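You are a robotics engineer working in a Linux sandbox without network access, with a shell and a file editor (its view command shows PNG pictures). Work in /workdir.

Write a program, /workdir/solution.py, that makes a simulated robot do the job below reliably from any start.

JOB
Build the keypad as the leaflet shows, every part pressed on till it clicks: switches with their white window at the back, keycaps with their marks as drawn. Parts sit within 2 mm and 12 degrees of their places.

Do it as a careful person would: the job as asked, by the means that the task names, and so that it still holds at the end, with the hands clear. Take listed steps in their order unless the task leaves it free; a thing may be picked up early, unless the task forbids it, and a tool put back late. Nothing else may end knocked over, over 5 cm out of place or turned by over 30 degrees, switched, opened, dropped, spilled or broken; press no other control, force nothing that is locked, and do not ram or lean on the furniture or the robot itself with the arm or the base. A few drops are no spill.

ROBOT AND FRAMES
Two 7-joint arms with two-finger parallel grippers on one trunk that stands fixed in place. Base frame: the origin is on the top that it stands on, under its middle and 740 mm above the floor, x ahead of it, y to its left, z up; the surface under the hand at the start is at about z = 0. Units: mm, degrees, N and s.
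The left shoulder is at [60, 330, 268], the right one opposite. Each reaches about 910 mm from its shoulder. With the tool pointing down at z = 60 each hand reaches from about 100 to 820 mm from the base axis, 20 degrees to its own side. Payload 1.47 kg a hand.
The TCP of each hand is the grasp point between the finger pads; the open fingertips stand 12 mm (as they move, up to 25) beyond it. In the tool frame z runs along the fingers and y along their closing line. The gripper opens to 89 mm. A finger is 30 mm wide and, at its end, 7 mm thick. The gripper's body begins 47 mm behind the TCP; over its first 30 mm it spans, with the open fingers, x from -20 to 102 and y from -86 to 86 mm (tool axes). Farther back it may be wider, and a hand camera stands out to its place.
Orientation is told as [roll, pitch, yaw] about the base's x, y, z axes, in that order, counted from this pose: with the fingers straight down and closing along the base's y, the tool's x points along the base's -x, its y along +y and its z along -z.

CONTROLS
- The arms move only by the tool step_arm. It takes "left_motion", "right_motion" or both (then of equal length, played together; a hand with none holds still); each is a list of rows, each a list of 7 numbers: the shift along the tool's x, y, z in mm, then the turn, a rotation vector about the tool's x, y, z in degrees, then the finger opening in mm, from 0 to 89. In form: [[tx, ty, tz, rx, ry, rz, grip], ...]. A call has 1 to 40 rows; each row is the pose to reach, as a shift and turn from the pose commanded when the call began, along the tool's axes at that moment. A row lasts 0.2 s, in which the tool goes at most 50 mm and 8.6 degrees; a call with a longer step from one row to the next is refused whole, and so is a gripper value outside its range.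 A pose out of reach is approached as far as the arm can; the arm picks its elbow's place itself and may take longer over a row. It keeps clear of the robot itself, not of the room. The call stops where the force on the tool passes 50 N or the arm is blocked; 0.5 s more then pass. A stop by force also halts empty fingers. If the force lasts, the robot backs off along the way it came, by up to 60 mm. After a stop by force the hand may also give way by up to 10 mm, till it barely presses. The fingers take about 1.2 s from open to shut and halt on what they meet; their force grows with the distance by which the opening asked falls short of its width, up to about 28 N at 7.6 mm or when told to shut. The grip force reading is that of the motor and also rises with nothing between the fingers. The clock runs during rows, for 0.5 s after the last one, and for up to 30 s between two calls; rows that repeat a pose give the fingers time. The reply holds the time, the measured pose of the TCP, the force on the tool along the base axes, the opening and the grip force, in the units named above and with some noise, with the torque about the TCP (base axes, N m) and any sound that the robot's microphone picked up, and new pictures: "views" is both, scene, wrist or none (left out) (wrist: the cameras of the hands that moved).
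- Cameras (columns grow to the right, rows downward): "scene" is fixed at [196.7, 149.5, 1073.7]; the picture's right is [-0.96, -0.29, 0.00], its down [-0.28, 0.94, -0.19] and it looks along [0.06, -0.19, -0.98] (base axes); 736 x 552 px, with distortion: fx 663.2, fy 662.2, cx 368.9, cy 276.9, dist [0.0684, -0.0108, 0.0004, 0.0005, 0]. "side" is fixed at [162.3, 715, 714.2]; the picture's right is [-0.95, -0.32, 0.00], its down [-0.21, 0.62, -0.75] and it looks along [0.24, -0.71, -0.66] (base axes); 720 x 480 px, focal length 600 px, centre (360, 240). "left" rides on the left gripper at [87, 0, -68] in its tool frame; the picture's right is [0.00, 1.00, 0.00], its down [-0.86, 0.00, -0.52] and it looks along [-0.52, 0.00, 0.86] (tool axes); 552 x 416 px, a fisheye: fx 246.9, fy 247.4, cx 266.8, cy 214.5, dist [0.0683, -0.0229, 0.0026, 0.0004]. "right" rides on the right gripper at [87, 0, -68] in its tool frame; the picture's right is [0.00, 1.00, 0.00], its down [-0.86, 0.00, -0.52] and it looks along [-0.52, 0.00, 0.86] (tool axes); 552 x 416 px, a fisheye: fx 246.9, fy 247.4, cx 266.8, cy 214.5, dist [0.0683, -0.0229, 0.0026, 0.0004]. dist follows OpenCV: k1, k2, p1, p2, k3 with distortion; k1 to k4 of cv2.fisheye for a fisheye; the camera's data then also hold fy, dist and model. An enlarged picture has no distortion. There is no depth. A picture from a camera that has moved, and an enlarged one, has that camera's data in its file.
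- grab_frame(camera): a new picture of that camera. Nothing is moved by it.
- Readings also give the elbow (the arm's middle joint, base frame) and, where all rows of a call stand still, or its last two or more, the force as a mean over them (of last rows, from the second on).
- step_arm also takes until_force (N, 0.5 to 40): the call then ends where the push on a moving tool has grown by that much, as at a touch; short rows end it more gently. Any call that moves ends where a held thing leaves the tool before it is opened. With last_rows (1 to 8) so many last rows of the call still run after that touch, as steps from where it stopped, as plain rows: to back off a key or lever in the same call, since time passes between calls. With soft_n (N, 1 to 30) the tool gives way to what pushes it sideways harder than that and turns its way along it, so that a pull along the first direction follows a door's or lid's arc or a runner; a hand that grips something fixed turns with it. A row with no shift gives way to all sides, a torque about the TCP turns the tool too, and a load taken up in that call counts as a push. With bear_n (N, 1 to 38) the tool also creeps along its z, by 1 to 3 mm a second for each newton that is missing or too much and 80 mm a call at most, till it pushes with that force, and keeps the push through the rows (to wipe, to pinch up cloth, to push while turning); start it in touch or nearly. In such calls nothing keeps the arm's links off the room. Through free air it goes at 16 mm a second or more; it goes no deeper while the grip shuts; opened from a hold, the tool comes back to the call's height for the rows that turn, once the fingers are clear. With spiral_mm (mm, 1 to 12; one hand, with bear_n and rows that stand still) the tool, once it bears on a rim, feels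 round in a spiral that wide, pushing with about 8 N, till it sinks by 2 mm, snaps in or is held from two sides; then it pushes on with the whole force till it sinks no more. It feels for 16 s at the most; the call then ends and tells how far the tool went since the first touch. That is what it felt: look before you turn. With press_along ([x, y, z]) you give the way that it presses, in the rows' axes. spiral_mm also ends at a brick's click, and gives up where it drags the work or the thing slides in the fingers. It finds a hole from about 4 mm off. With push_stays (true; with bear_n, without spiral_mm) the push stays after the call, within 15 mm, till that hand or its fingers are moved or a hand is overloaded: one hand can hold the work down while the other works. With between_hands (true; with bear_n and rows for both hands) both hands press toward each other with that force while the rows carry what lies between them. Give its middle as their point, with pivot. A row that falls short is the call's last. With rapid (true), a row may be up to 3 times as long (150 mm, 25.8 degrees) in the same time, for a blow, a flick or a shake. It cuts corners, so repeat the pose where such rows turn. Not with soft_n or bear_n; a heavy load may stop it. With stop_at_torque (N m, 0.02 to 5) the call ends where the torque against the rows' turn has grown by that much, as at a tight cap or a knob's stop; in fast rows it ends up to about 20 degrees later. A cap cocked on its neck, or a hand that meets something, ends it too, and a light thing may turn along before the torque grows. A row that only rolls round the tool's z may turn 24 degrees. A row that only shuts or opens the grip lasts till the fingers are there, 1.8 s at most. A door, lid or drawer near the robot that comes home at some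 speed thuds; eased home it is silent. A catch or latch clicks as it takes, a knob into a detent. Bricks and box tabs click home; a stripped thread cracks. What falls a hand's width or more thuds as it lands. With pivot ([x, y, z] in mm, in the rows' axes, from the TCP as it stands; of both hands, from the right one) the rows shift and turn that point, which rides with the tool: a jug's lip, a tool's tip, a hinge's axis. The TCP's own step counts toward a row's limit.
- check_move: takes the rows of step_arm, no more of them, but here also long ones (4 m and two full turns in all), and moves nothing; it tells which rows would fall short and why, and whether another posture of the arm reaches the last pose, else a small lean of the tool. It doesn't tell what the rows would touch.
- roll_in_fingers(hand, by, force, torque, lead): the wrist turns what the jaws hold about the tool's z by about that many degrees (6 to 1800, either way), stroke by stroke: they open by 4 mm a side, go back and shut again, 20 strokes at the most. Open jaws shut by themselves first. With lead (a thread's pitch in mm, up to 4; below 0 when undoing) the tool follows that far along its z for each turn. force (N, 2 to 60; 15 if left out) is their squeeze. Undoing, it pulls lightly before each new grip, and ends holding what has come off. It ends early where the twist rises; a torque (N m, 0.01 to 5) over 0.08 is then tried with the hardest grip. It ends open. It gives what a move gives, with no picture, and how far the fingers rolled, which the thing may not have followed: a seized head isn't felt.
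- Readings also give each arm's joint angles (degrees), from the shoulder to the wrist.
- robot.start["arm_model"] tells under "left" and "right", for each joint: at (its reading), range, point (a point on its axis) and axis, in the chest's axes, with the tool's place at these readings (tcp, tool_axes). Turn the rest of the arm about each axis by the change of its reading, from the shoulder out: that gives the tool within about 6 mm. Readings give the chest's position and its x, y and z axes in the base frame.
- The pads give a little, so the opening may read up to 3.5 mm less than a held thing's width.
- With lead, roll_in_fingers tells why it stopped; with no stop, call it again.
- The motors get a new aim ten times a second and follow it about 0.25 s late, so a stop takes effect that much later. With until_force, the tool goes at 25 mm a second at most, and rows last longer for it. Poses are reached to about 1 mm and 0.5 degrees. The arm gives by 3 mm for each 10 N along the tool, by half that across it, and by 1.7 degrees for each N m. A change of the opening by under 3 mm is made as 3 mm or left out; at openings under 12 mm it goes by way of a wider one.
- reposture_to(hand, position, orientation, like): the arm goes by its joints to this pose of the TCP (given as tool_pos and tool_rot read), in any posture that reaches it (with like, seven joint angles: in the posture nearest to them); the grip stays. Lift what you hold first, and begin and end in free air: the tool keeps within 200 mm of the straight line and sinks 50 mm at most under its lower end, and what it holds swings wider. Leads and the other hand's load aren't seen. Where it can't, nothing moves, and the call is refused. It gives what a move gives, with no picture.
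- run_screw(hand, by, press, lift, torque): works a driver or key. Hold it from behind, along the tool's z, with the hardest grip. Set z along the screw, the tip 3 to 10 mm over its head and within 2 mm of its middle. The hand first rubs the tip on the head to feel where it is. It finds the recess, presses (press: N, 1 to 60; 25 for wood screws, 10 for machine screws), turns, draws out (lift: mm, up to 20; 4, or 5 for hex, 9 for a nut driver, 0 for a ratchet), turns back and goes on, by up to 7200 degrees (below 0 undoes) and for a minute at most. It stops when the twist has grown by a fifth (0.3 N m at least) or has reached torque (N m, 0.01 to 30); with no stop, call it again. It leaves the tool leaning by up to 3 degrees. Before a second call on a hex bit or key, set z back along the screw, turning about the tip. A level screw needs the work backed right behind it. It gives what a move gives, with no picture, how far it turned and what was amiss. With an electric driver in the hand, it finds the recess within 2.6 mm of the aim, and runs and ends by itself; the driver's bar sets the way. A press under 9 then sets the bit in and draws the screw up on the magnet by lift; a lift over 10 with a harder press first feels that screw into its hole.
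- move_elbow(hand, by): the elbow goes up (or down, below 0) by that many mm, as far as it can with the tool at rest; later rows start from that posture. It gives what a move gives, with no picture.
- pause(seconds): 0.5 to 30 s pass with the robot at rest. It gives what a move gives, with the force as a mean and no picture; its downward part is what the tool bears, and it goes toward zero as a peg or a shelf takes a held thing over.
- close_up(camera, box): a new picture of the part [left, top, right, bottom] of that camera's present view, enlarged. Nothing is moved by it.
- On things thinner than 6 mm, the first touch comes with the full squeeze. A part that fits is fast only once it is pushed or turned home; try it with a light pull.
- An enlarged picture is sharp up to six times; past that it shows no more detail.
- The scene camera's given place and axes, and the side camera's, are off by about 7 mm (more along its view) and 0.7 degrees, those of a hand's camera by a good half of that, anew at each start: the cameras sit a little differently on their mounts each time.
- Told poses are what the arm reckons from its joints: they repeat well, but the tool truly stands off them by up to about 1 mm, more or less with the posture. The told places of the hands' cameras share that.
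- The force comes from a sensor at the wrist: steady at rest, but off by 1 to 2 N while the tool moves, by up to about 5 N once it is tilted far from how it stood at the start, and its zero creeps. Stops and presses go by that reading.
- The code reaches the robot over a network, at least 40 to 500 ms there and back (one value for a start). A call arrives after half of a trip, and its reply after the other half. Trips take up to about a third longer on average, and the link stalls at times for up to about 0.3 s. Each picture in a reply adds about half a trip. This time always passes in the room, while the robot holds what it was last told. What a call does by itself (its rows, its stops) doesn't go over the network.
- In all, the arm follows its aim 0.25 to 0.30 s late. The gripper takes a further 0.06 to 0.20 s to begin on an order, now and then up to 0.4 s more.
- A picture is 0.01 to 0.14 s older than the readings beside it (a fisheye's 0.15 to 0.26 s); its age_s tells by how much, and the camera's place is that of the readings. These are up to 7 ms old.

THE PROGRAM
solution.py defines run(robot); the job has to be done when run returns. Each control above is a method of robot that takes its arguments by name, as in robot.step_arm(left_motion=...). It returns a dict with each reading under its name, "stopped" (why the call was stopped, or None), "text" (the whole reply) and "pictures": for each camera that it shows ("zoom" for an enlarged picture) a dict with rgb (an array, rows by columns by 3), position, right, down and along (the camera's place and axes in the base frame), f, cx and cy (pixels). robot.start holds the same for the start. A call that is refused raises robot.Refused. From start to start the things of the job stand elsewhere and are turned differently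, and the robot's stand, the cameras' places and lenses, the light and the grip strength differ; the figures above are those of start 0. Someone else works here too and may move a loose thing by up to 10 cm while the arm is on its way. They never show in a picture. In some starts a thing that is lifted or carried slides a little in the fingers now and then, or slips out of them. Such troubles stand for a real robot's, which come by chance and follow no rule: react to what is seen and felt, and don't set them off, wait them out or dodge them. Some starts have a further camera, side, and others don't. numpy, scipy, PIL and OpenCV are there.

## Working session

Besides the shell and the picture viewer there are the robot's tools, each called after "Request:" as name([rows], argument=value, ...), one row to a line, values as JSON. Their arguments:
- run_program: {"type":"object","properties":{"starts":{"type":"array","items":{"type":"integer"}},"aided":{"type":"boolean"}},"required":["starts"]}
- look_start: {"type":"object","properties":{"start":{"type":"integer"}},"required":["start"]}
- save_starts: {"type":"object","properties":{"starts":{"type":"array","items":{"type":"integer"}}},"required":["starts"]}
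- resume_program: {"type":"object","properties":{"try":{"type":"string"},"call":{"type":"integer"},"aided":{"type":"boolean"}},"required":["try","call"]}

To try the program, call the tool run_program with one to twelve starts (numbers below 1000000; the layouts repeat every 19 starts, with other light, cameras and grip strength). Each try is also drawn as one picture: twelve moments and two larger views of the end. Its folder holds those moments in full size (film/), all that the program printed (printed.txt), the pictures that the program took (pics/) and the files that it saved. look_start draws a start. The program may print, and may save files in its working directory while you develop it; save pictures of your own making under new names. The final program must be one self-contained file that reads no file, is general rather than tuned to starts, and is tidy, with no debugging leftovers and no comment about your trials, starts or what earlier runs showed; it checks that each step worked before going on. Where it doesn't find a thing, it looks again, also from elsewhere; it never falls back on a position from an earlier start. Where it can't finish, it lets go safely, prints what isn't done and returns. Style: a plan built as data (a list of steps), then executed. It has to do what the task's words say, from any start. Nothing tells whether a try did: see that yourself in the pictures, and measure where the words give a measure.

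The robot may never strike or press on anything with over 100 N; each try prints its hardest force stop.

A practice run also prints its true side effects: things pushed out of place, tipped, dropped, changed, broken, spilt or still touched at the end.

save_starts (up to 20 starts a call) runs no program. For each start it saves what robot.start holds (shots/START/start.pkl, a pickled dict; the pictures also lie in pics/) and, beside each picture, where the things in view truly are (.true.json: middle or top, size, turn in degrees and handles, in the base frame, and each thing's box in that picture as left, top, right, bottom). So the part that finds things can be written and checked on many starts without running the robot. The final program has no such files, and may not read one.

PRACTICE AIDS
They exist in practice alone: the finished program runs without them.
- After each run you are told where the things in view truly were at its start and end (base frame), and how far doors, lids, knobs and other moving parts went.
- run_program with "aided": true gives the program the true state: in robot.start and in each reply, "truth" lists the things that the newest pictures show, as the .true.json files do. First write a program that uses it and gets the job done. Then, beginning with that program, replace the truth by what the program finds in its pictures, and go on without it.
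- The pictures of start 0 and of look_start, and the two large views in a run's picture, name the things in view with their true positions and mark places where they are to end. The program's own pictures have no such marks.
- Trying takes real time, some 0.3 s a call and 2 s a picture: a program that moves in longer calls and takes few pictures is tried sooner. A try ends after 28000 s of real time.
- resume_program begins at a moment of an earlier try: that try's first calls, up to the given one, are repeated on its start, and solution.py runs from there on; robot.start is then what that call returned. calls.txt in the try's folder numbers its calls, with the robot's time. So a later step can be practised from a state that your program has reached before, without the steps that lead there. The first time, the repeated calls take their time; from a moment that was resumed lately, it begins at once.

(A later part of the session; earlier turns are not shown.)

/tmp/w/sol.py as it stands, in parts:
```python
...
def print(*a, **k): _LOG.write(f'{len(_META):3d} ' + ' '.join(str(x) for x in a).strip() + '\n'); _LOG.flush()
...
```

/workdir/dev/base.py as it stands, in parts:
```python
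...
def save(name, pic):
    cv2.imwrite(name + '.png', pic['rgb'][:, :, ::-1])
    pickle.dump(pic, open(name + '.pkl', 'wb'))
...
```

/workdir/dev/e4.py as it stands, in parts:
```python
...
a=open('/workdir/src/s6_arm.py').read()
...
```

View /workdir/runs/052_start133/film.png

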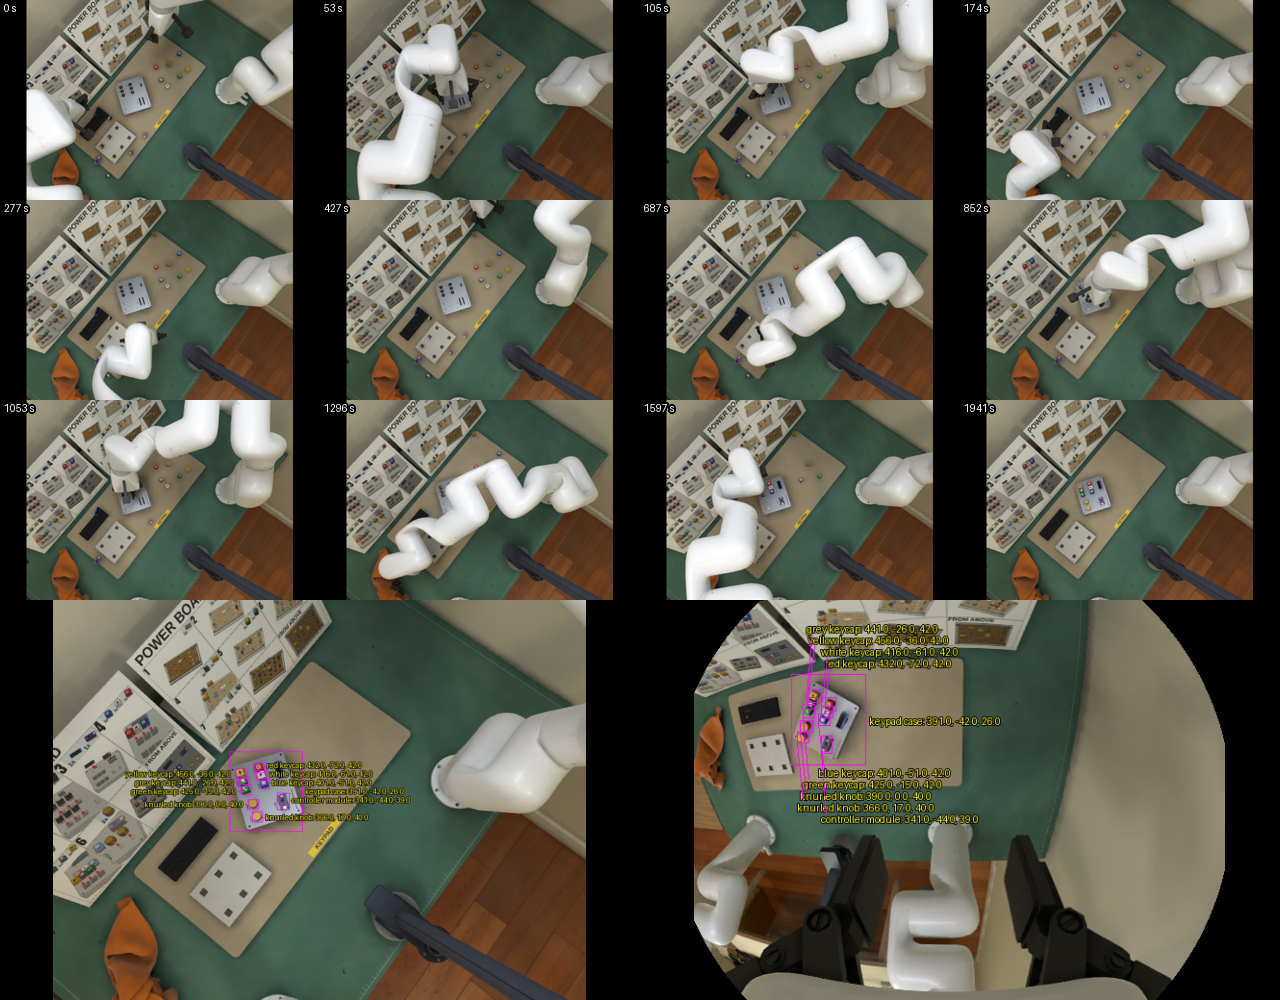

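```bash
cd /workdir; python -c "
from PIL import Image
import glob
for f in sorted(glob.glob('runs/052_*/film/11_*.png'))+sorted(glob.glob('runs/052_*/film.png')): print(f, Image.open(f).size)
"; cat dev/ends.py; wc -l src/* 2>/dev/null; ls dev bak
```

```text
runs/052_start133/film/11_1941s.png (640, 400)
runs/052_start134/film/11_1484s.png (640, 400)
runs/052_start136/film/11_1814s.png (640, 400)
runs/052_start137/film/11_1879s.png (640, 400)
runs/052_start138/film/11_1860s.png (640, 400)
runs/052_start140/film/11_1409s.png (640, 400)
runs/052_start142/film/11_1579s.png (640, 400)
runs/052_start143/film/11_1574s.png (640, 400)
runs/052_start144/film/11_1698s.png (640, 400)
runs/052_start145/film/11_1907s.png (640, 400)
runs/052_start133/film.png (1280, 1000)
runs/052_start134/film.png (1280, 1000)
runs/052_start136/film.png (1280, 1000)
runs/052_start137/film.png (1280, 1000)
runs/052_start138/film.png (1280, 1000)
runs/052_start140/film.png (1280, 1000)
runs/052_start142/film.png (1280, 1000)
runs/052_start143/film.png (1280, 1000)
runs/052_start144/film.png (1280, 1000)
runs/052_start145/film.png (1280, 1000)
import sys,glob,json,numpy as np
from PIL import Image, ImageDraw
runs=sorted(glob.glob('/workdir/runs/'+sys.argv[1]+'*')); n=len(runs); c=min(n,5) if n!=6 else 3; S=1500//c if c>3 else 440
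W=Image.new('RGB',(S*c,S*((n+c-1)//c)))
for k,r in enumerate(runs):
    F=sorted(glob.glob(r+'/pics/*zoom.png'),key=lambda f:int(f.split('/')[-1].split('_')[0]))
    im=Image.open(F[-1]).convert('RGB').resize((S,S)); ImageDraw.Draw(im).text((5,5),r.split('/')[-1],fill='yellow'); W.paste(im,(S*(k%c),S*(k//c)))
W.save('/workdir/dev/v.png')
     8 src/head.txt
    90 src/s1_geometry.py
   149 src/s2_shape.py
   118 src/s3_models.py
   176 src/s4_view.py
   313 src/s5_find.py
   512 src/s6_arm.py
   172 src/s7_bench.py
   277 src/s8_grips.py
   524 src/s9_build.py
  2339 total
bak:
final_v1.py
final_v2.py
src_ctx10a
src_ctx10b
src_ctx10c
src_ctx4
src_ctx5
src_ctx6
src_ctx7
src_ctx9a
src_ctx9b

dev:
ba0.py
base.py
bench_57.pkl
bench_58.pkl
bench_59.pkl
bench_61.pkl
bench_62.pkl
bench_63.pkl
bench_64.pkl
bench_65.pkl
bench_69.pkl
bench_73.pkl
build.py
cam.py
cfg.json
corr.pkl
corrL36.npy
data.py
dispT.pkl
dog.py
e1.py
e2.py
e3.py
e4.py
ed.py
ends.py
fake.py
final.py
fit_case.py
fit_case_model.py
fit_parts.py
fp2.py
fp3.py
fp4.py
fp5.py
grip.py
he_left36.npy
hook.py
lab.pkl
lay.py
lg
lk.py
lk2.py
lk3.py
m0.png
m1.png
m2.png
m3.png
m4.png
mdl.py
mont.py
mounts.pkl
probe.py
q1.py
q2.py
q3.py
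q4.py
q5.py
rec.pkl
rr.py
smoke.py
st.py
sum.sh
sure.py
swT.pkl
t1.py
t2.py
t_all.py
t_cal.py
t_case.py
t_col.py
t_d.py
t_d2.py
t_elb.py
t_elb2.py
t_fc.py
t_fing.py
t_fing2.py
t_grip.py
t_ho.py
t_ho2.py
t_ho3.py
t_ho4.py
t_ho5.py
t_ho6.py
t_ik.py
t_lab.py
t_learn.py
t_mos.py
t_n.py
t_near.py
t_near2.py
t_near3.py
t_near4.py
t_new.py
t_plot.py
t_reach.py
t_reach2.py
t_rec.py
t_rough.py
t_seat.py
t_str.py
t_str2.py
t_sur.py
t_sure.py
t_sv.py
t_x.py
v.png
v1.png
x1.py
x2.py
x3.py
x4.json
x4.py
x5.py
```

```bash
cd /workdir; cat > dev/ends2.py <<'E'
import glob,sys,numpy as np
from PIL import Image, ImageDraw
runs=sorted(glob.glob('/workdir/runs/'+sys.argv[1]+'*'))
S=300; W=Image.new('RGB',(S*5,S*((len(runs)+4)//5)))
for k,r in enumerate(runs):
    im=Image.open(r+'/film.png').convert('RGB').crop((0,600,640,1000)); a=np.array(im).astype(int)
    m=(a[...,0]>200)&(a[...,1]<80)&(a[...,2]>200); ys,xs=np.nonzero(m); cx,cy=(xs.min()+xs.max())/2,(ys.min()+ys.max())/2
    e=Image.open(sorted(glob.glob(r+'/film/11_*'))[0]).convert('RGB')
    c=e.crop((int(cx-55),int(cy-55),int(cx+55),int(cy+55))).resize((S,S),Image.LANCZOS); ImageDraw.Draw(c).text((5,5),r.split('/')[-1],fill='yellow'); W.paste(c,(S*(k%5),S*(k//5)))
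W.save('/workdir/dev/v.png')
E
python dev/ends2.py 052; cat src/s9_build.py
```

```text
from s8_grips import *

# ----------------------------------------------------------------------------------------------
# The plan
# ----------------------------------------------------------------------------------------------


@dataclass
class Step:
    kind: str
    place: tuple  # of the part's own origin, in the case's frame
    mouth: float  # how far above its place the part rests when it misses its hole
    inside: float  # the height above its place below which it has found its hole
    drag: float = 0.0  # the newtons that it takes to get it there


CAPS = ["red cap", "white cap", "blue cap", "yellow cap", "grey cap", "green cap"]
PLAN = [
    *[Step("switch", (*at, 0.0), 5.3, 3.7) for at in KEY_PLACES],
    Step("display", (-32.0, 44.0, 11.0), 5.7, 2.7, drag=14),
    Step("controller", (40.0, 30.0, 10.6), 6.0, 3.2, drag=14),
    *[Step(cap, (*at, 7.0), 3.4, 2.7, drag=13) for cap, at in zip(CAPS, KEY_PLACES)],
    *[Step("knob", (*at, 2.5), 10.3, 8.9) for at in SHAFT_PLACES],
]

STATIONS = {"left": [(400, 400), (250, 380), (230, 200), (420, 200), (420, 10), (230, 10)],
            "right": [(250, -380), (420, -350), (420, -170), (230, -170)]}
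TRUSTED = 0.55  # the merit from which a fit counts as a sighting
SURE = 0.025  # the sureness from which a part's marks count as read
ATTEMPTS = 8  # at each step
FEEL = [(0.0, 0.0)] + [tuple(p) for r, n in ((0.55, 6), (1.1, 10), (1.7, 14)) for p in circle(r, 0, n=n)[:, :2]]


def log(*words):  # dev
    print("   ", *[np.round(w, 2) if isinstance(w, (float, np.floating, np.ndarray)) else w for w in words], flush=True)  # dev


def in_hole(step, seat, T):
    """Whether a part at T has found its hole, the right way round, though it may not be home."""
    miss = twist_between(seat, T)
    turned = tilt_of(inv(seat) @ T) if step.kind == "knob" else min(apart(seat, T @ S)[1] for S in twins(step.kind))
    return np.linalg.norm(miss[:2]) < 2.2 and -3 < miss[2] < step.inside + 0.7 and turned < 10


class Builder:
    """Carries out the plan with both arms."""

    def __init__(self, robot):
        self.bench = Bench()
        self.arms = left, right = [Arm(robot, side, self.bench) for side in STATIONS]
        left.other, right.other = right, left
        self.stand = stand_shape([arm.linkage.shoulder for arm in self.arms])
        self.todo, self.surveys = list(PLAN), 0

    # ---- Looking --------------------------------------------------------------------------------

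    def overview(self, arm):
        """Pictures of an arm's half of the bench, from other places each time."""
        views = []
        for station in STATIONS[arm.side]:
            point = np.r_[station, MAT_TOP] + turn(Z, 137 * self.surveys) @ X * (30 if self.surveys else 0)
            eyes = [point + (dx, dy * np.sign(point[1]), 340) for dx, dy in ((0, 0), (60, 0), (0, -60), (60, -110))]
            place = arm.vantage(point, eyes, arm.tool, tilts=(28,), radius=0)
            views += arm.look_from([place], point, 200, [(self.stand, pose())])
        return views

    def calibrate(self, arm):
        """Finds where an arm's camera sits, from pictures of the case and of the fingers."""
        for turned in 0, 45, 20:
            point, views = self.bench.case[:3, 3], []
            for yaw, tilt in (0, 0), (90, 25), (180, 0), (270, 20):
                way = 230 * turn(Y, tilt - 26) @ Z
                found = (arm.vantage(point, [point + turn(Z, a) @ way], arm.tool, [a], (tilt,), 5)
                         for a in yaw + turned + np.array([0, 30, -30]))
                views += arm.look_from([next(filter(None, found), None)], point, 100)
            case, misfit = calibrate(arm.lens, arm.look(apply(arm.tool, Z * 10), 66), views, self.bench.case)
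            log("calibrated", arm.side, len(views), misfit, case[:3, 3], yaw_of(case), tilt_of(case))  # dev
            if misfit < 0.8:
                self.bench.case = flat_pose(*case[:2, 3], PLATE_TOP, yaw_of(case))
                arm.lens.mat_colour = mat_colour(views, case)
                return
            self.bench.find_case([views])
        raise Trouble(f"the {arm.side} camera can't be calibrated")

    def views_round(self, point, radius, start=0.0, distance=205.0):
        """Pictures of a place from several sides, by the arm that gets round it best, and if need be by both."""
        plans, views = [(arm, arm.vantages_round(point, start, distance)) for arm in self.arms], []
        for arm, places in sorted(plans, key=lambda plan: 0.3 * plan[0].parked - len(plan[1])
                                  + 0.002 * abs(plan[0].linkage.shoulder[1] - point[1])):
            if len(views) < 2:
                views += arm.look_from(places, point, radius, self.bench.assembly())
        return views

    def inspect(self, point):
        """Looks at a place closely and notes what lies there; true if that is a part."""
        for start in 0, 22:
            views = self.views_round(point, 38, start)
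            good, kind, T, sureness = recognise(views, point) if len(views) > 1 else (0.0, None, None, 0.0)
            log("inspect", len(views), point, kind, good, sureness, *([] if T is None else [T[:3, 3], tilt_of(T), yaw_of(T)]))  # dev
            if good > TRUSTED:
                part = Part(kind, T, good, sureness)
                if self.bench.level_at(part.centre) > PLATE_TOP - 3:  # the same views tell whether it sits in a seat
                    for view in views:
                        view.blockers[1:] = [(part.shape, T)]
                    self.shows_case(views, 0.4)
                if self.bench.is_new(part):
                    self.bench.loose.append(part)
                return True
            if kind is None:
                break
        return False

    def comb(self, middle):
        """Seeks the missing parts round a point by their shapes, where their colours may not stand out."""
        views, found = self.views_round(middle, 110, 10 * self.surveys, 240), []
        for offset in np.mgrid[-81:82:18, -81:82:18, 0:1].reshape(3, -1).T:
            point = (middle + offset) * (1, 1, 0) + Z * (self.bench.level_at(middle + offset) + 7)
            stages = [Stage(view, point) for view in views]
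            for kind in likely_kinds(stages, self.missing()) if len(views) > 1 else []:
                (score, T), = rough_poses(stages, point, kind, 1)
                part = Part(kind, fit_pose(views, SHAPES[kind], T, FINE))
                if self.bench.is_new(part):
                    found.append((merit(views, kind, part.pose), part))
        found.sort(key=lambda fit: -fit[0])
        log("comb", middle, [(round(good, 2), part.kind, part.centre.round()) for good, part in found[:4]])  # dev
        tried = []
        for good, part in found:
            fresh = len(tried) < 3 and all(np.linalg.norm(part.centre - point) > 12 for point in tried)
            if fresh and good > TRUSTED - 0.17 and part.kind in self.missing() and self.bench.is_new(part):
                tried.append(part.centre)
                self.inspect(part.centre)

    def missing(self):
        """The kinds of which fewer parts are known than the plan still needs."""
        known = [part.kind for part in self.bench.loose + [arm.held for arm in self.arms if arm.held]]
        needed = [step.kind for step in self.todo]
        return {kind for kind in needed if known.count(kind) < needed.count(kind)}

    def take_stock(self):
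        """Finds the case, what stands round it and every loose part."""
        bench = self.bench
        halves = [self.overview(arm) for arm in sorted(self.arms, key=lambda arm: arm.parked)]
        views, self.surveys = sum(halves, []), self.surveys + 1
        if not bench.find_case(halves):
            raise Trouble("the case isn't seen")
        for arm in sorted(self.arms, key=lambda arm: arm.parked):
            if arm.lens.mat_colour is None:
                self.calibrate(arm)
        bench.find_fixtures(views)
        if MAT not in bench.fixtures:
            raise Trouble("the mat isn't seen")
        strays = bench.strays(views, bench.measure_room(views))
        log("room", bench.right, bench.left, bench.far, len(bench.fixtures), [(round(s, 2), *p[:2].round().tolist()) for s, p in strays[:24]])  # dev

        def near(part, point, reach):
            return np.linalg.norm((part.centre - point)[:2]) < reach * part.shape.radius

        bench.loose = [part for part in bench.loose if any(s > 0.06 and near(part, p, 0.75) for s, p in strays)]
        bench.lumps, searching = [], bool(self.missing())
        for point in sorted((point for strength, point in strays[:30] if strength > 0.35), key=lambda point: -point[1]):
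            if not any(near(part, point, 1.0) for part in bench.loose) and not (searching and self.inspect(point)):
                bench.lumps.append(point)
        for point in (point for strength, point in strays[:30] if 0.03 < strength <= 0.35):
            if self.missing() and not any(near(part, point, 1.0) for part in bench.loose):
                self.inspect(point)
        under_falls = [bench.case[:3, 3], *bench.falls[:-3:-1]] if bench.falls else []
        for k, point in enumerate(under_falls + [T[:3, 3] for T in bench.fixtures.values()]):
            lacking = self.todo[0].kind in self.missing() - {part.kind for part in bench.loose}
            if lacking or (self.missing() and k < len(under_falls)):
                self.comb(point * (1, 1, 0) + Z * bench.level_at(point))

    def shows_case(self, views, least):
        """Puts the case where these views show it; false if they bear out less than that share of its edges."""
        bench = self.bench
        for view in views:
            view.blockers += bench.on_case()
        starts = [bench.case @ pose(p=(x, y, 0)) for x, y in itertools.product((0, -2.5, 2.5), repeat=2)]
        T, support = best_fit(views, CASE, starts, WIDE[4:] + (0.2, 0.2), (9, 9, 2, 0.1, 0.1, 3))
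        log("case", len(views), twist_between(bench.case, T), T[2, 3], support)  # dev
        if support >= least:
            bench.case = T
        return support >= least

    def measure_case(self, views):
        if not self.shows_case(views, 0.5):
            raise Trouble("the case isn't where it was")

    def measure_held(self, arm):
        """Finds how the part sits between the fingers; false if the picture doesn't bear that out."""
        part = arm.held
        before = arm.tool @ part.pose
        views = [arm.look(apply(before, part.shape.centre), part.shape.radius + 12)]
        spread, fits = np.r_[0.4 + 0.6 * before[2, :3] ** 2, 1, 1, 1], []
        for way, angle in itertools.product((0, -1.2, 1.2, 2.5, 4, 6), (0, -2.5, 2.5, -6, 6, -13, 13)):
            T = shifted(before, -Z * way) @ pose(turn(part.pose[1, :3], angle))
            T = fit_pose(views, part.shape, T, FINE, T, spread * (1, 1, 1, *[3 if abs(angle) > 3 else 1] * 3))
            moved, turned = apart(T, before)
            fits.append((merit(views, part.kind, T) - 0.012 * min(moved, 3) - 0.01 * min(turned, 5), T))
        good, T = max(fits, key=lambda fit: fit[0])
        log("held", arm.gap, (inv(arm.tool) @ T - part.pose)[:3, 3], turn_of((inv(arm.tool) @ T @ inv(part.pose))[:3, :3]), good, [round(float(f[0]), 2) for f in fits[:15:7]])  # dev
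        T, part.sureness = turned_to_marks(views, part, T)
        part.pose = inv(arm.tool) @ T
        return good > 0.4

    # ---- Handling -------------------------------------------------------------------------------

    def take(self, grasp, giver=None):
        """Looks at a part from two places close by, and shuts the fingers on it."""
        arm, part, hold = grasp.arm, grasp.part, grasp.hold
        blockers = [(hand_shape(giver.gap), giver.tool)] if giver else self.bench.screens()
        arm.set_fingers(grasp.width + 2 * PLAY)
        goal, views = part.pose @ hold, []
        asides = sorted([goal @ pose(p=(0, y, -75)) for y in (-50, 50)], key=lambda T: -T[2, 3])
        asides, beside = asides + [goal @ pose(p=-75 * Z)], giver.joints if giver else REST
        first = next((T for T in asides if arm.reaches(T, grasp.joints, beside)), goal @ pose(p=-45 * Z))
        arm.go(first, grasp.joints, alone=not giver)
        views.append(arm.look(part.centre, part.shape.radius + 14, blockers))
        arm.reach(goal @ pose(p=-38 * Z))
        views.append(arm.look(part.centre, part.shape.radius + 14, blockers))
        good, T = polished(views, part.kind, part.pose)
        distance, angle = apart(T, part.pose)
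        log("refit", good, merit(views[1:], part.kind, T), twist_between(part.pose, T))  # dev
        moved = distance > 6 or (angle > 12 and part.kind != "knob")
        if moved or min(good, merit(views[1:], part.kind, T)) < TRUSTED - 0.1:
            arm.dead_ends.append(goal)
            raise Trouble(f"the {part.kind} isn't as it was")
        if part.kind == "knob":
            T = T @ pose(turn(Z, -twist_between(part.pose, T)[5]))
        goal = T @ hold
        T, sureness = turned_to_marks(views, part, T)
        self.bench.failed_grips.append(goal)
        arm.reach(goal @ pose(p=-12 * Z), rest=0)
        arm.move(goal, step=3, until_force=5)
        log("arrived", twist_between(goal, arm.tool), arm.force)  # dev
        if apart(arm.tool, goal)[0] > 2.5:
            arm.move(goal @ pose(p=-30 * Z))
            raise Trouble(f"the fingers met something at the {part.kind}")
        arm.settle(goal)
        open_at = arm.tool
        arm.set_fingers(0.0)
        log("shut", twist_between(goal, open_at), arm.gap, grasp.width, arm.force)  # dev
        if not (grasp.width - 3 if grasp.firm else 4) < arm.gap < np.ptp(part.shape.corners @ hold[:3, 1]) + 1.5:
            arm.set_fingers(max(arm.gap, grasp.width) + 2 * PLAY)
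            arm.move(goal @ pose(p=-30 * Z))
            raise Trouble(f"the fingers didn't shut on the {part.kind} as they should")
        held = shifted(inv(open_at) @ T, -Y * (inv(open_at) @ goal)[1, 3])
        arm.held = Part(part.kind, held, good, sureness)
        self.bench.failed_grips.pop()

    def pick(self, grasp):
        self.bench.loose.remove(grasp.part)
        log("pick", grasp.arm.side, grasp.part.kind, grasp.part.centre, tilt_of(grasp.part.pose), grasp.cost, grasp.width, apply(grasp.hold, Z * 25.3), grasp.hold[:3, 2])  # dev
        self.take(grasp)
        grasp.arm.move(shifted(grasp.arm.aim, Z * 12), step=4, rest=0)
        grasp.arm.reach(above(grasp.arm.aim))

    def nudge(self, part, arm, T, joints, shift):
        """Pushes a part along with the shut fingers, from T, and looks where it has got to."""
        log("nudge", arm.side, part.kind, part.centre, T[:3, 3], shift)  # dev
        arm.set_fingers(0.0)
        arm.go(shifted(T, Z * 25), joints)
        self.bench.loose.remove(part)
        if arm.move(T, step=4, until_force=4):
            arm.move(shifted(T, shift), step=4, until_force=4)
        gone = (arm.tool - T)[:3, 3] * (1, 1, 0)
        log("nudged", (arm.tool - T)[:3, 3], arm.force)  # dev
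        arm.move(shifted(arm.aim, -2 * unit(shift)), rest=0)
        arm.reach(above(arm.aim))
        self.inspect(part.centre + gone)

    def let_go(self, arm):
        """Opens the fingers and draws them straight back."""
        arm.held = None
        arm.set_fingers(arm.gap + 2 * PLAY)
        arm.move(arm.aim @ pose(p=-10 * Z), step=5, rest=0)
        arm.move(arm.aim @ pose(p=-35 * Z))

    def set_down(self, arm, place, joints):
        """Lowers the part in hand to that pose until it touches, and leaves it there."""
        goal = place @ inv(arm.held.pose)
        arm.go(shifted(goal, Z * 20), joints)
        arm.move(shifted(goal, Z * 2.5), step=4, until_force=5)
        for _ in range(8):
            free = arm.force[2]
            arm.move(shifted(arm.aim, -Z * 0.7), rest=2)
            if arm.force[2] > free + 0.5:
                break
        centre = apply(arm.tool @ arm.held.pose, arm.held.shape.centre)
        log("set down", centre, arm.tool[2, 3] - goal[2, 3], arm.force)  # dev
        self.let_go(arm)
        return centre

    def hand_over(self, giver, T, joints, grasp):
        """The giver holds its part out at T; the other hand takes it."""
        log("handover", giver.side, T[:3, 2], grasp.width, apply(grasp.hold, Z * 25.3), grasp.hold[:3, 2])  # dev
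        giver.go(T, joints)
        self.measure_held(giver)
        grasp.part.pose, grasp.part.sureness = giver.tool @ giver.held.pose, giver.held.sureness
        self.take(grasp, giver)
        self.let_go(giver)
        giver.park()

    def put_back(self, arm):
        """Lays the part in hand on the mat, upright if it can be and else as the hand finds easiest."""
        part = arm.held
        places = standing_places(self.bench, part.kind, 3)
        lying = [pose(R @ part.pose[:3, :3], T[:3, 3]) for T in places for R in [T[:3, :3] @ DOWN]]
        for T in lying:
            lowest = np.vstack([apply(T, part.shape.corners), apply(T @ inv(part.pose), finger_points(arm.gap)) - Z])
            T[2, 3] += MAT_TOP - lowest[:, 2].min()
        found = plan_placing(arm, places) or plan_placing(arm, lying)
        if not found:
            raise Trouble(f"there is no place to lay the {part.kind} down")
        return self.set_down(arm, *found)

    def seats(self, step):
        """The poses in which the part may be fitted."""
        return [self.bench.case @ pose(p=step.place) @ S for S in twins(step.kind)]

    def pick_one(self, step):
        """Picks up what has fallen on the case, else a part for the step; if that is hemmed in, makes room."""
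        bench = self.bench
        parts = sorted((part for part in bench.loose if part.kind == step.kind), key=lambda part: -part.merit)
        parts = parts[:sum(other.kind == step.kind for other in self.todo)]
        fallen = [[part] for part in bench.loose if bench.level_at(part.centre) > PLATE_TOP - 3]
        for group in filter(None, fallen + [parts]):
            grasp = plan_pick(bench, self.arms, group, self.seats(step)[::2])
            if not grasp or grasp.cost > LAST_RESORT:
                grasp = next(filter(None, (plan_clearing(bench, self.arms, part) for part in group)), grasp)
            if grasp:
                self.pick(grasp)
                if not grasp.firm:
                    self.inspect(self.put_back(grasp.arm))
                return
            for part in group:
                push = plan_nudge(bench, self.arms, part)
                if push:
                    self.nudge(part, *push)
                    return
        bench.loose = [part for part in bench.loose if part not in parts]
        raise Trouble(f"no {step.kind} can be gripped" if parts else f"no {step.kind} is seen")

    def fetch(self, step):
        """Gets a part into a hand in such a way that it can be fitted: gives the arm, the seat and the posture."""
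        for _ in range(8):
            arm = next((arm for arm in self.arms if arm.held), None)
            if arm is None:
                self.pick_one(step)
                continue
            sound = self.measure_held(arm) and arm.held.kind == step.kind
            ready = sound and arm.held.sureness > SURE and -arm.held.pose[2, 2] > math.cos(math.radians(20))
            found = plan_placing(arm, self.seats(step)) if ready else None
            if found:
                return arm, *found
            upright = plan_placing(arm, standing_places(self.bench, step.kind, 3)) if sound else None
            meeting = plan_handover(self.bench, arm, self.seats(step)[::2]) if sound and not upright else None
            if meeting:
                self.hand_over(arm, *meeting)
            else:
                self.inspect(self.put_back(arm))
        raise Trouble(f"the {step.kind} can't be got into the right grip")

    # ---- Fitting --------------------------------------------------------------------------------

    def press(self, arm, down, most, depth):
        """Pushes along down, giving way sideways, until a click, so many newtons or so many mm. True for a click."""
        clicks, free, start = arm.clicks, arm.force, arm.tool[:3, 3]
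        for _ in range(30):
            force = arm.force - free
            push, sunk = -force @ down, (arm.tool[:3, 3] - start) @ down
            log("press", sunk, push, force + push * down)  # dev
            if arm.clicks > clicks or push > most or sunk > depth or not arm.move(
                    shifted(arm.aim, down + 0.12 * (force + push * down)), rest=2):
                break
        log("pressed", arm.clicks > clicks, (arm.tool[:3, 3] - start) @ down, arm.force - free)  # dev
        arm.move(pose(arm.aim[:3, :3], arm.tool[:3, 3]))
        return arm.clicks > clicks

    def insert(self, step, arm, seat, joints):
        """Brings the part in hand over its seat, feels for the hole and pushes it in. True for a click."""
        in_case, clicks = inv(self.bench.case) @ seat, arm.clicks

        def tool_at(offset, height):
            seat = self.bench.case @ in_case
            aside = arm.tool[:3, :2] @ offset
            return shifted(seat @ pose(p=Z * height) @ inv(arm.held.pose), aside)

        def height():
            return (inv(self.bench.case @ in_case) @ arm.tool @ arm.held.pose)[2, 3]

        def view_of_case(point, radius):
            return arm.look(point, radius, [(arm.held.shape, arm.tool @ arm.held.pose)])

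        def sink_to(T):
            if not any(arm.move(T, step=5, until_force=5) for _ in range(2)):
                raise Trouble(f"something is in the {step.kind}'s way")

        arm.go(above(tool_at(FEEL[0], 0), 10), joints)
        high = view_of_case(self.bench.case[:3, 3], 100)
        self.measure_case([high])
        arm.reach(tool_at(FEEL[0], 35), rest=0)
        for k, offset in enumerate(FEEL[::3] if step.drag else FEEL):
            if k % (1 if step.drag else 7) == 0:
                (arm.reach if k else sink_to)(tool_at(FEEL[0], step.mouth + 7))
                if not self.measure_held(arm) or apart(arm.tool, tool_at(FEEL[0], 0))[1] > 20:
                    raise Trouble(f"the {step.kind} has shifted in the fingers")
                self.measure_case([high] * (k == 0) + [view_of_case(seat[:3, 3], 60)])
            (arm.move if k else sink_to)(tool_at(offset, step.mouth + 1.2))
            arm.settle(tool_at(offset, step.mouth + 1.2), 0.2)
            free, lead, down = arm.force, arm.aim[:3, 3] - arm.tool[:3, 3], -self.bench.case[:3, 2]
            off = twist_between(tool_at(FEEL[0], step.mouth + 1.2), arm.tool)[:2]  # dev
            if step.drag:
                arm.bear(down, step.drag, 8, soft_n=1)
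                if arm.clicks == clicks and height() < step.mouth - 1.2:
                    arm.bear(down, step.drag + 3, 9)
            else:
                arm.move(shifted(tool_at(offset, step.mouth - 2.3), lead), step=0.8, rest=2)
            log("peck", np.array(offset), off, twist_between(tool_at(FEEL[0], height()), arm.tool), height(), (arm.force - free) @ arm.tool[:3, :3], arm.clicks - clicks)  # dev
            if arm.clicks > clicks or (not step.drag and height() < step.inside and arm.force[2] - free[2] < 3):
                break
            if step.drag and height() < step.inside and self.measure_held(arm) and height() < step.inside + 0.7:
                break
            arm.move(shifted(arm.aim, Z * 3.5), rest=0)
        else:
            raise Trouble(f"the {step.kind} doesn't go in")
        if not step.drag and arm.clicks == clicks:
            if height() > 3:
                arm.move(shifted(arm.aim, down * (height() - 2)), step=1, rest=2, until_force=5)
            self.press(arm, down, 17, height() + 2)
        log("height", height(), twist_between(tool_at(FEEL[0], height()), arm.tool)[:2], arm.clicks - clicks)  # dev
        self.let_go(arm)
        return arm.clicks > clicks

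    def proud(self, step, part):
        """How far a part stands above its place, at its higher end."""
        T = inv(self.bench.case) @ part.pose
        return T[2, 3] - step.place[2] + 0.5 * np.abs(T[2, :2]) @ part.shape.corners.max(0)[:2]

    def push_home(self, step, part, most):
        """Presses on a part in its seat with the shut fingers' tips. Gives the arm, and whether it clicked."""
        seat = self.bench.case @ pose(p=step.place)
        top = max(solid.corners[:, 2].max() for solid in part.shape.solids if np.abs(solid.corners[:, 0]).min() < 8)
        found = handiest(self.arms, seat @ pose(turn(Z, 90) @ DOWN, push_line(step.kind) + Z * (top + fingertip(0))))
        if not found:
            raise Trouble(f"no hand reaches the {step.kind}")
        (arm, goal, joints), proud = found, max(0.0, self.proud(step, part))
        arm.set_fingers(0.0)
        arm.go(goal @ pose(p=-Z * (proud + 10)), joints)
        arm.move(goal @ pose(p=-Z * (proud + 1.5)), step=3, rest=2)
        clicked = self.press(arm, goal[:3, 2], most, proud + 4.5)
        arm.reach(goal @ pose(p=-45 * Z))
        return arm, clicked

    def look_at_seat(self, step, arm, clicked):
        """The part as it sits in its seat, or None."""
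        seat, shape = self.bench.case @ pose(p=step.place), SHAPES[step.kind]
        arm.opening = 60.0
        arm.reach(arm.aim)
        views = [arm.look(apply(seat, shape.centre), shape.radius + 25, self.bench.assembly())]
        self.measure_case([arm.look(seat[:3, 3], 70, [(shape, seat)])])
        seat = self.bench.case @ pose(p=step.place)
        T, _ = best_fit(views, shape, [seat @ pose(p=Z * z) for z in (0, 2, 4)], FINE, (0.3, 0.3, 4, 3, 3, 3))
        T, _ = turned_to_marks(views, Part(step.kind, T, sureness=2 * SURE), T)
        good = merit(views, step.kind, T)
        log("seated", twist_between(seat, T), good)  # dev
        seen = good > TRUSTED + (-0.1 if clicked else 0.05)
        return Part(step.kind, T) if seen and in_hole(step, seat, T) else None

    def fit(self, step):
        """One attempt at a step."""
        seat = self.bench.case @ pose(p=step.place)
        started = (part for part in self.bench.loose if part.kind == step.kind and in_hole(step, seat, part.pose))
        part, clicked = next(started, None), False
        if part:
            self.bench.loose.remove(part)
        else:
            arm, *target = self.fetch(step)
            clicked = self.insert(step, arm, *target)
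            part = self.look_at_seat(step, arm, clicked)
        for _ in range(3):
            if part and (not clicked or self.proud(step, part) > 1.0):
                arm, heard = self.push_home(step, part, 15 if clicked else 32)
                clicked = clicked or heard
                part = self.look_at_seat(step, arm, clicked)
        if not part or self.proud(step, part) > 1.6:
            self.bench.falls.append(seat[:3, 3])
            raise Trouble(f"the {step.kind} isn't home")
        self.bench.fitted.append(Part(step.kind, pose(p=step.place)))

    def build(self):
        """Works through the plan; after any trouble it takes stock anew before it tries again."""
        failures, unsure = 0, True
        while self.todo and failures < ATTEMPTS:
            try:
                if unsure:
                    self.take_stock()
                log("==== step", self.todo[0].kind, self.todo[0].place)  # dev
                self.fit(self.todo[0])
                self.todo.pop(0)
                failures, unsure = 0, False
            except Exception as trouble:  # also a call that the robot refuses, or a picture that fits nothing
                print(f"Trouble: {trouble}.")
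                if not isinstance(trouble, Trouble): print("Error", traceback.format_exc())  # dev
                failures, unsure = failures + 1, True

    def finish(self):
        """Lays down what is still held, and takes the hands away."""
        for arm in sorted(self.arms, key=lambda arm: not arm.held):
            try:
                if arm.held:
                    self.put_back(arm)
                arm.park()
            except Exception as trouble:
                print(f"Trouble: {trouble}.")


def run(robot):
    builder = Builder(robot)
    builder.build()
    builder.finish()
    for step in builder.todo:
        print(f"Not done: the {step.kind} at {step.place[0]:.0f}, {step.place[1]:.0f} mm from the case's middle.")
    if not builder.todo:
        print("The keypad is built.")
```

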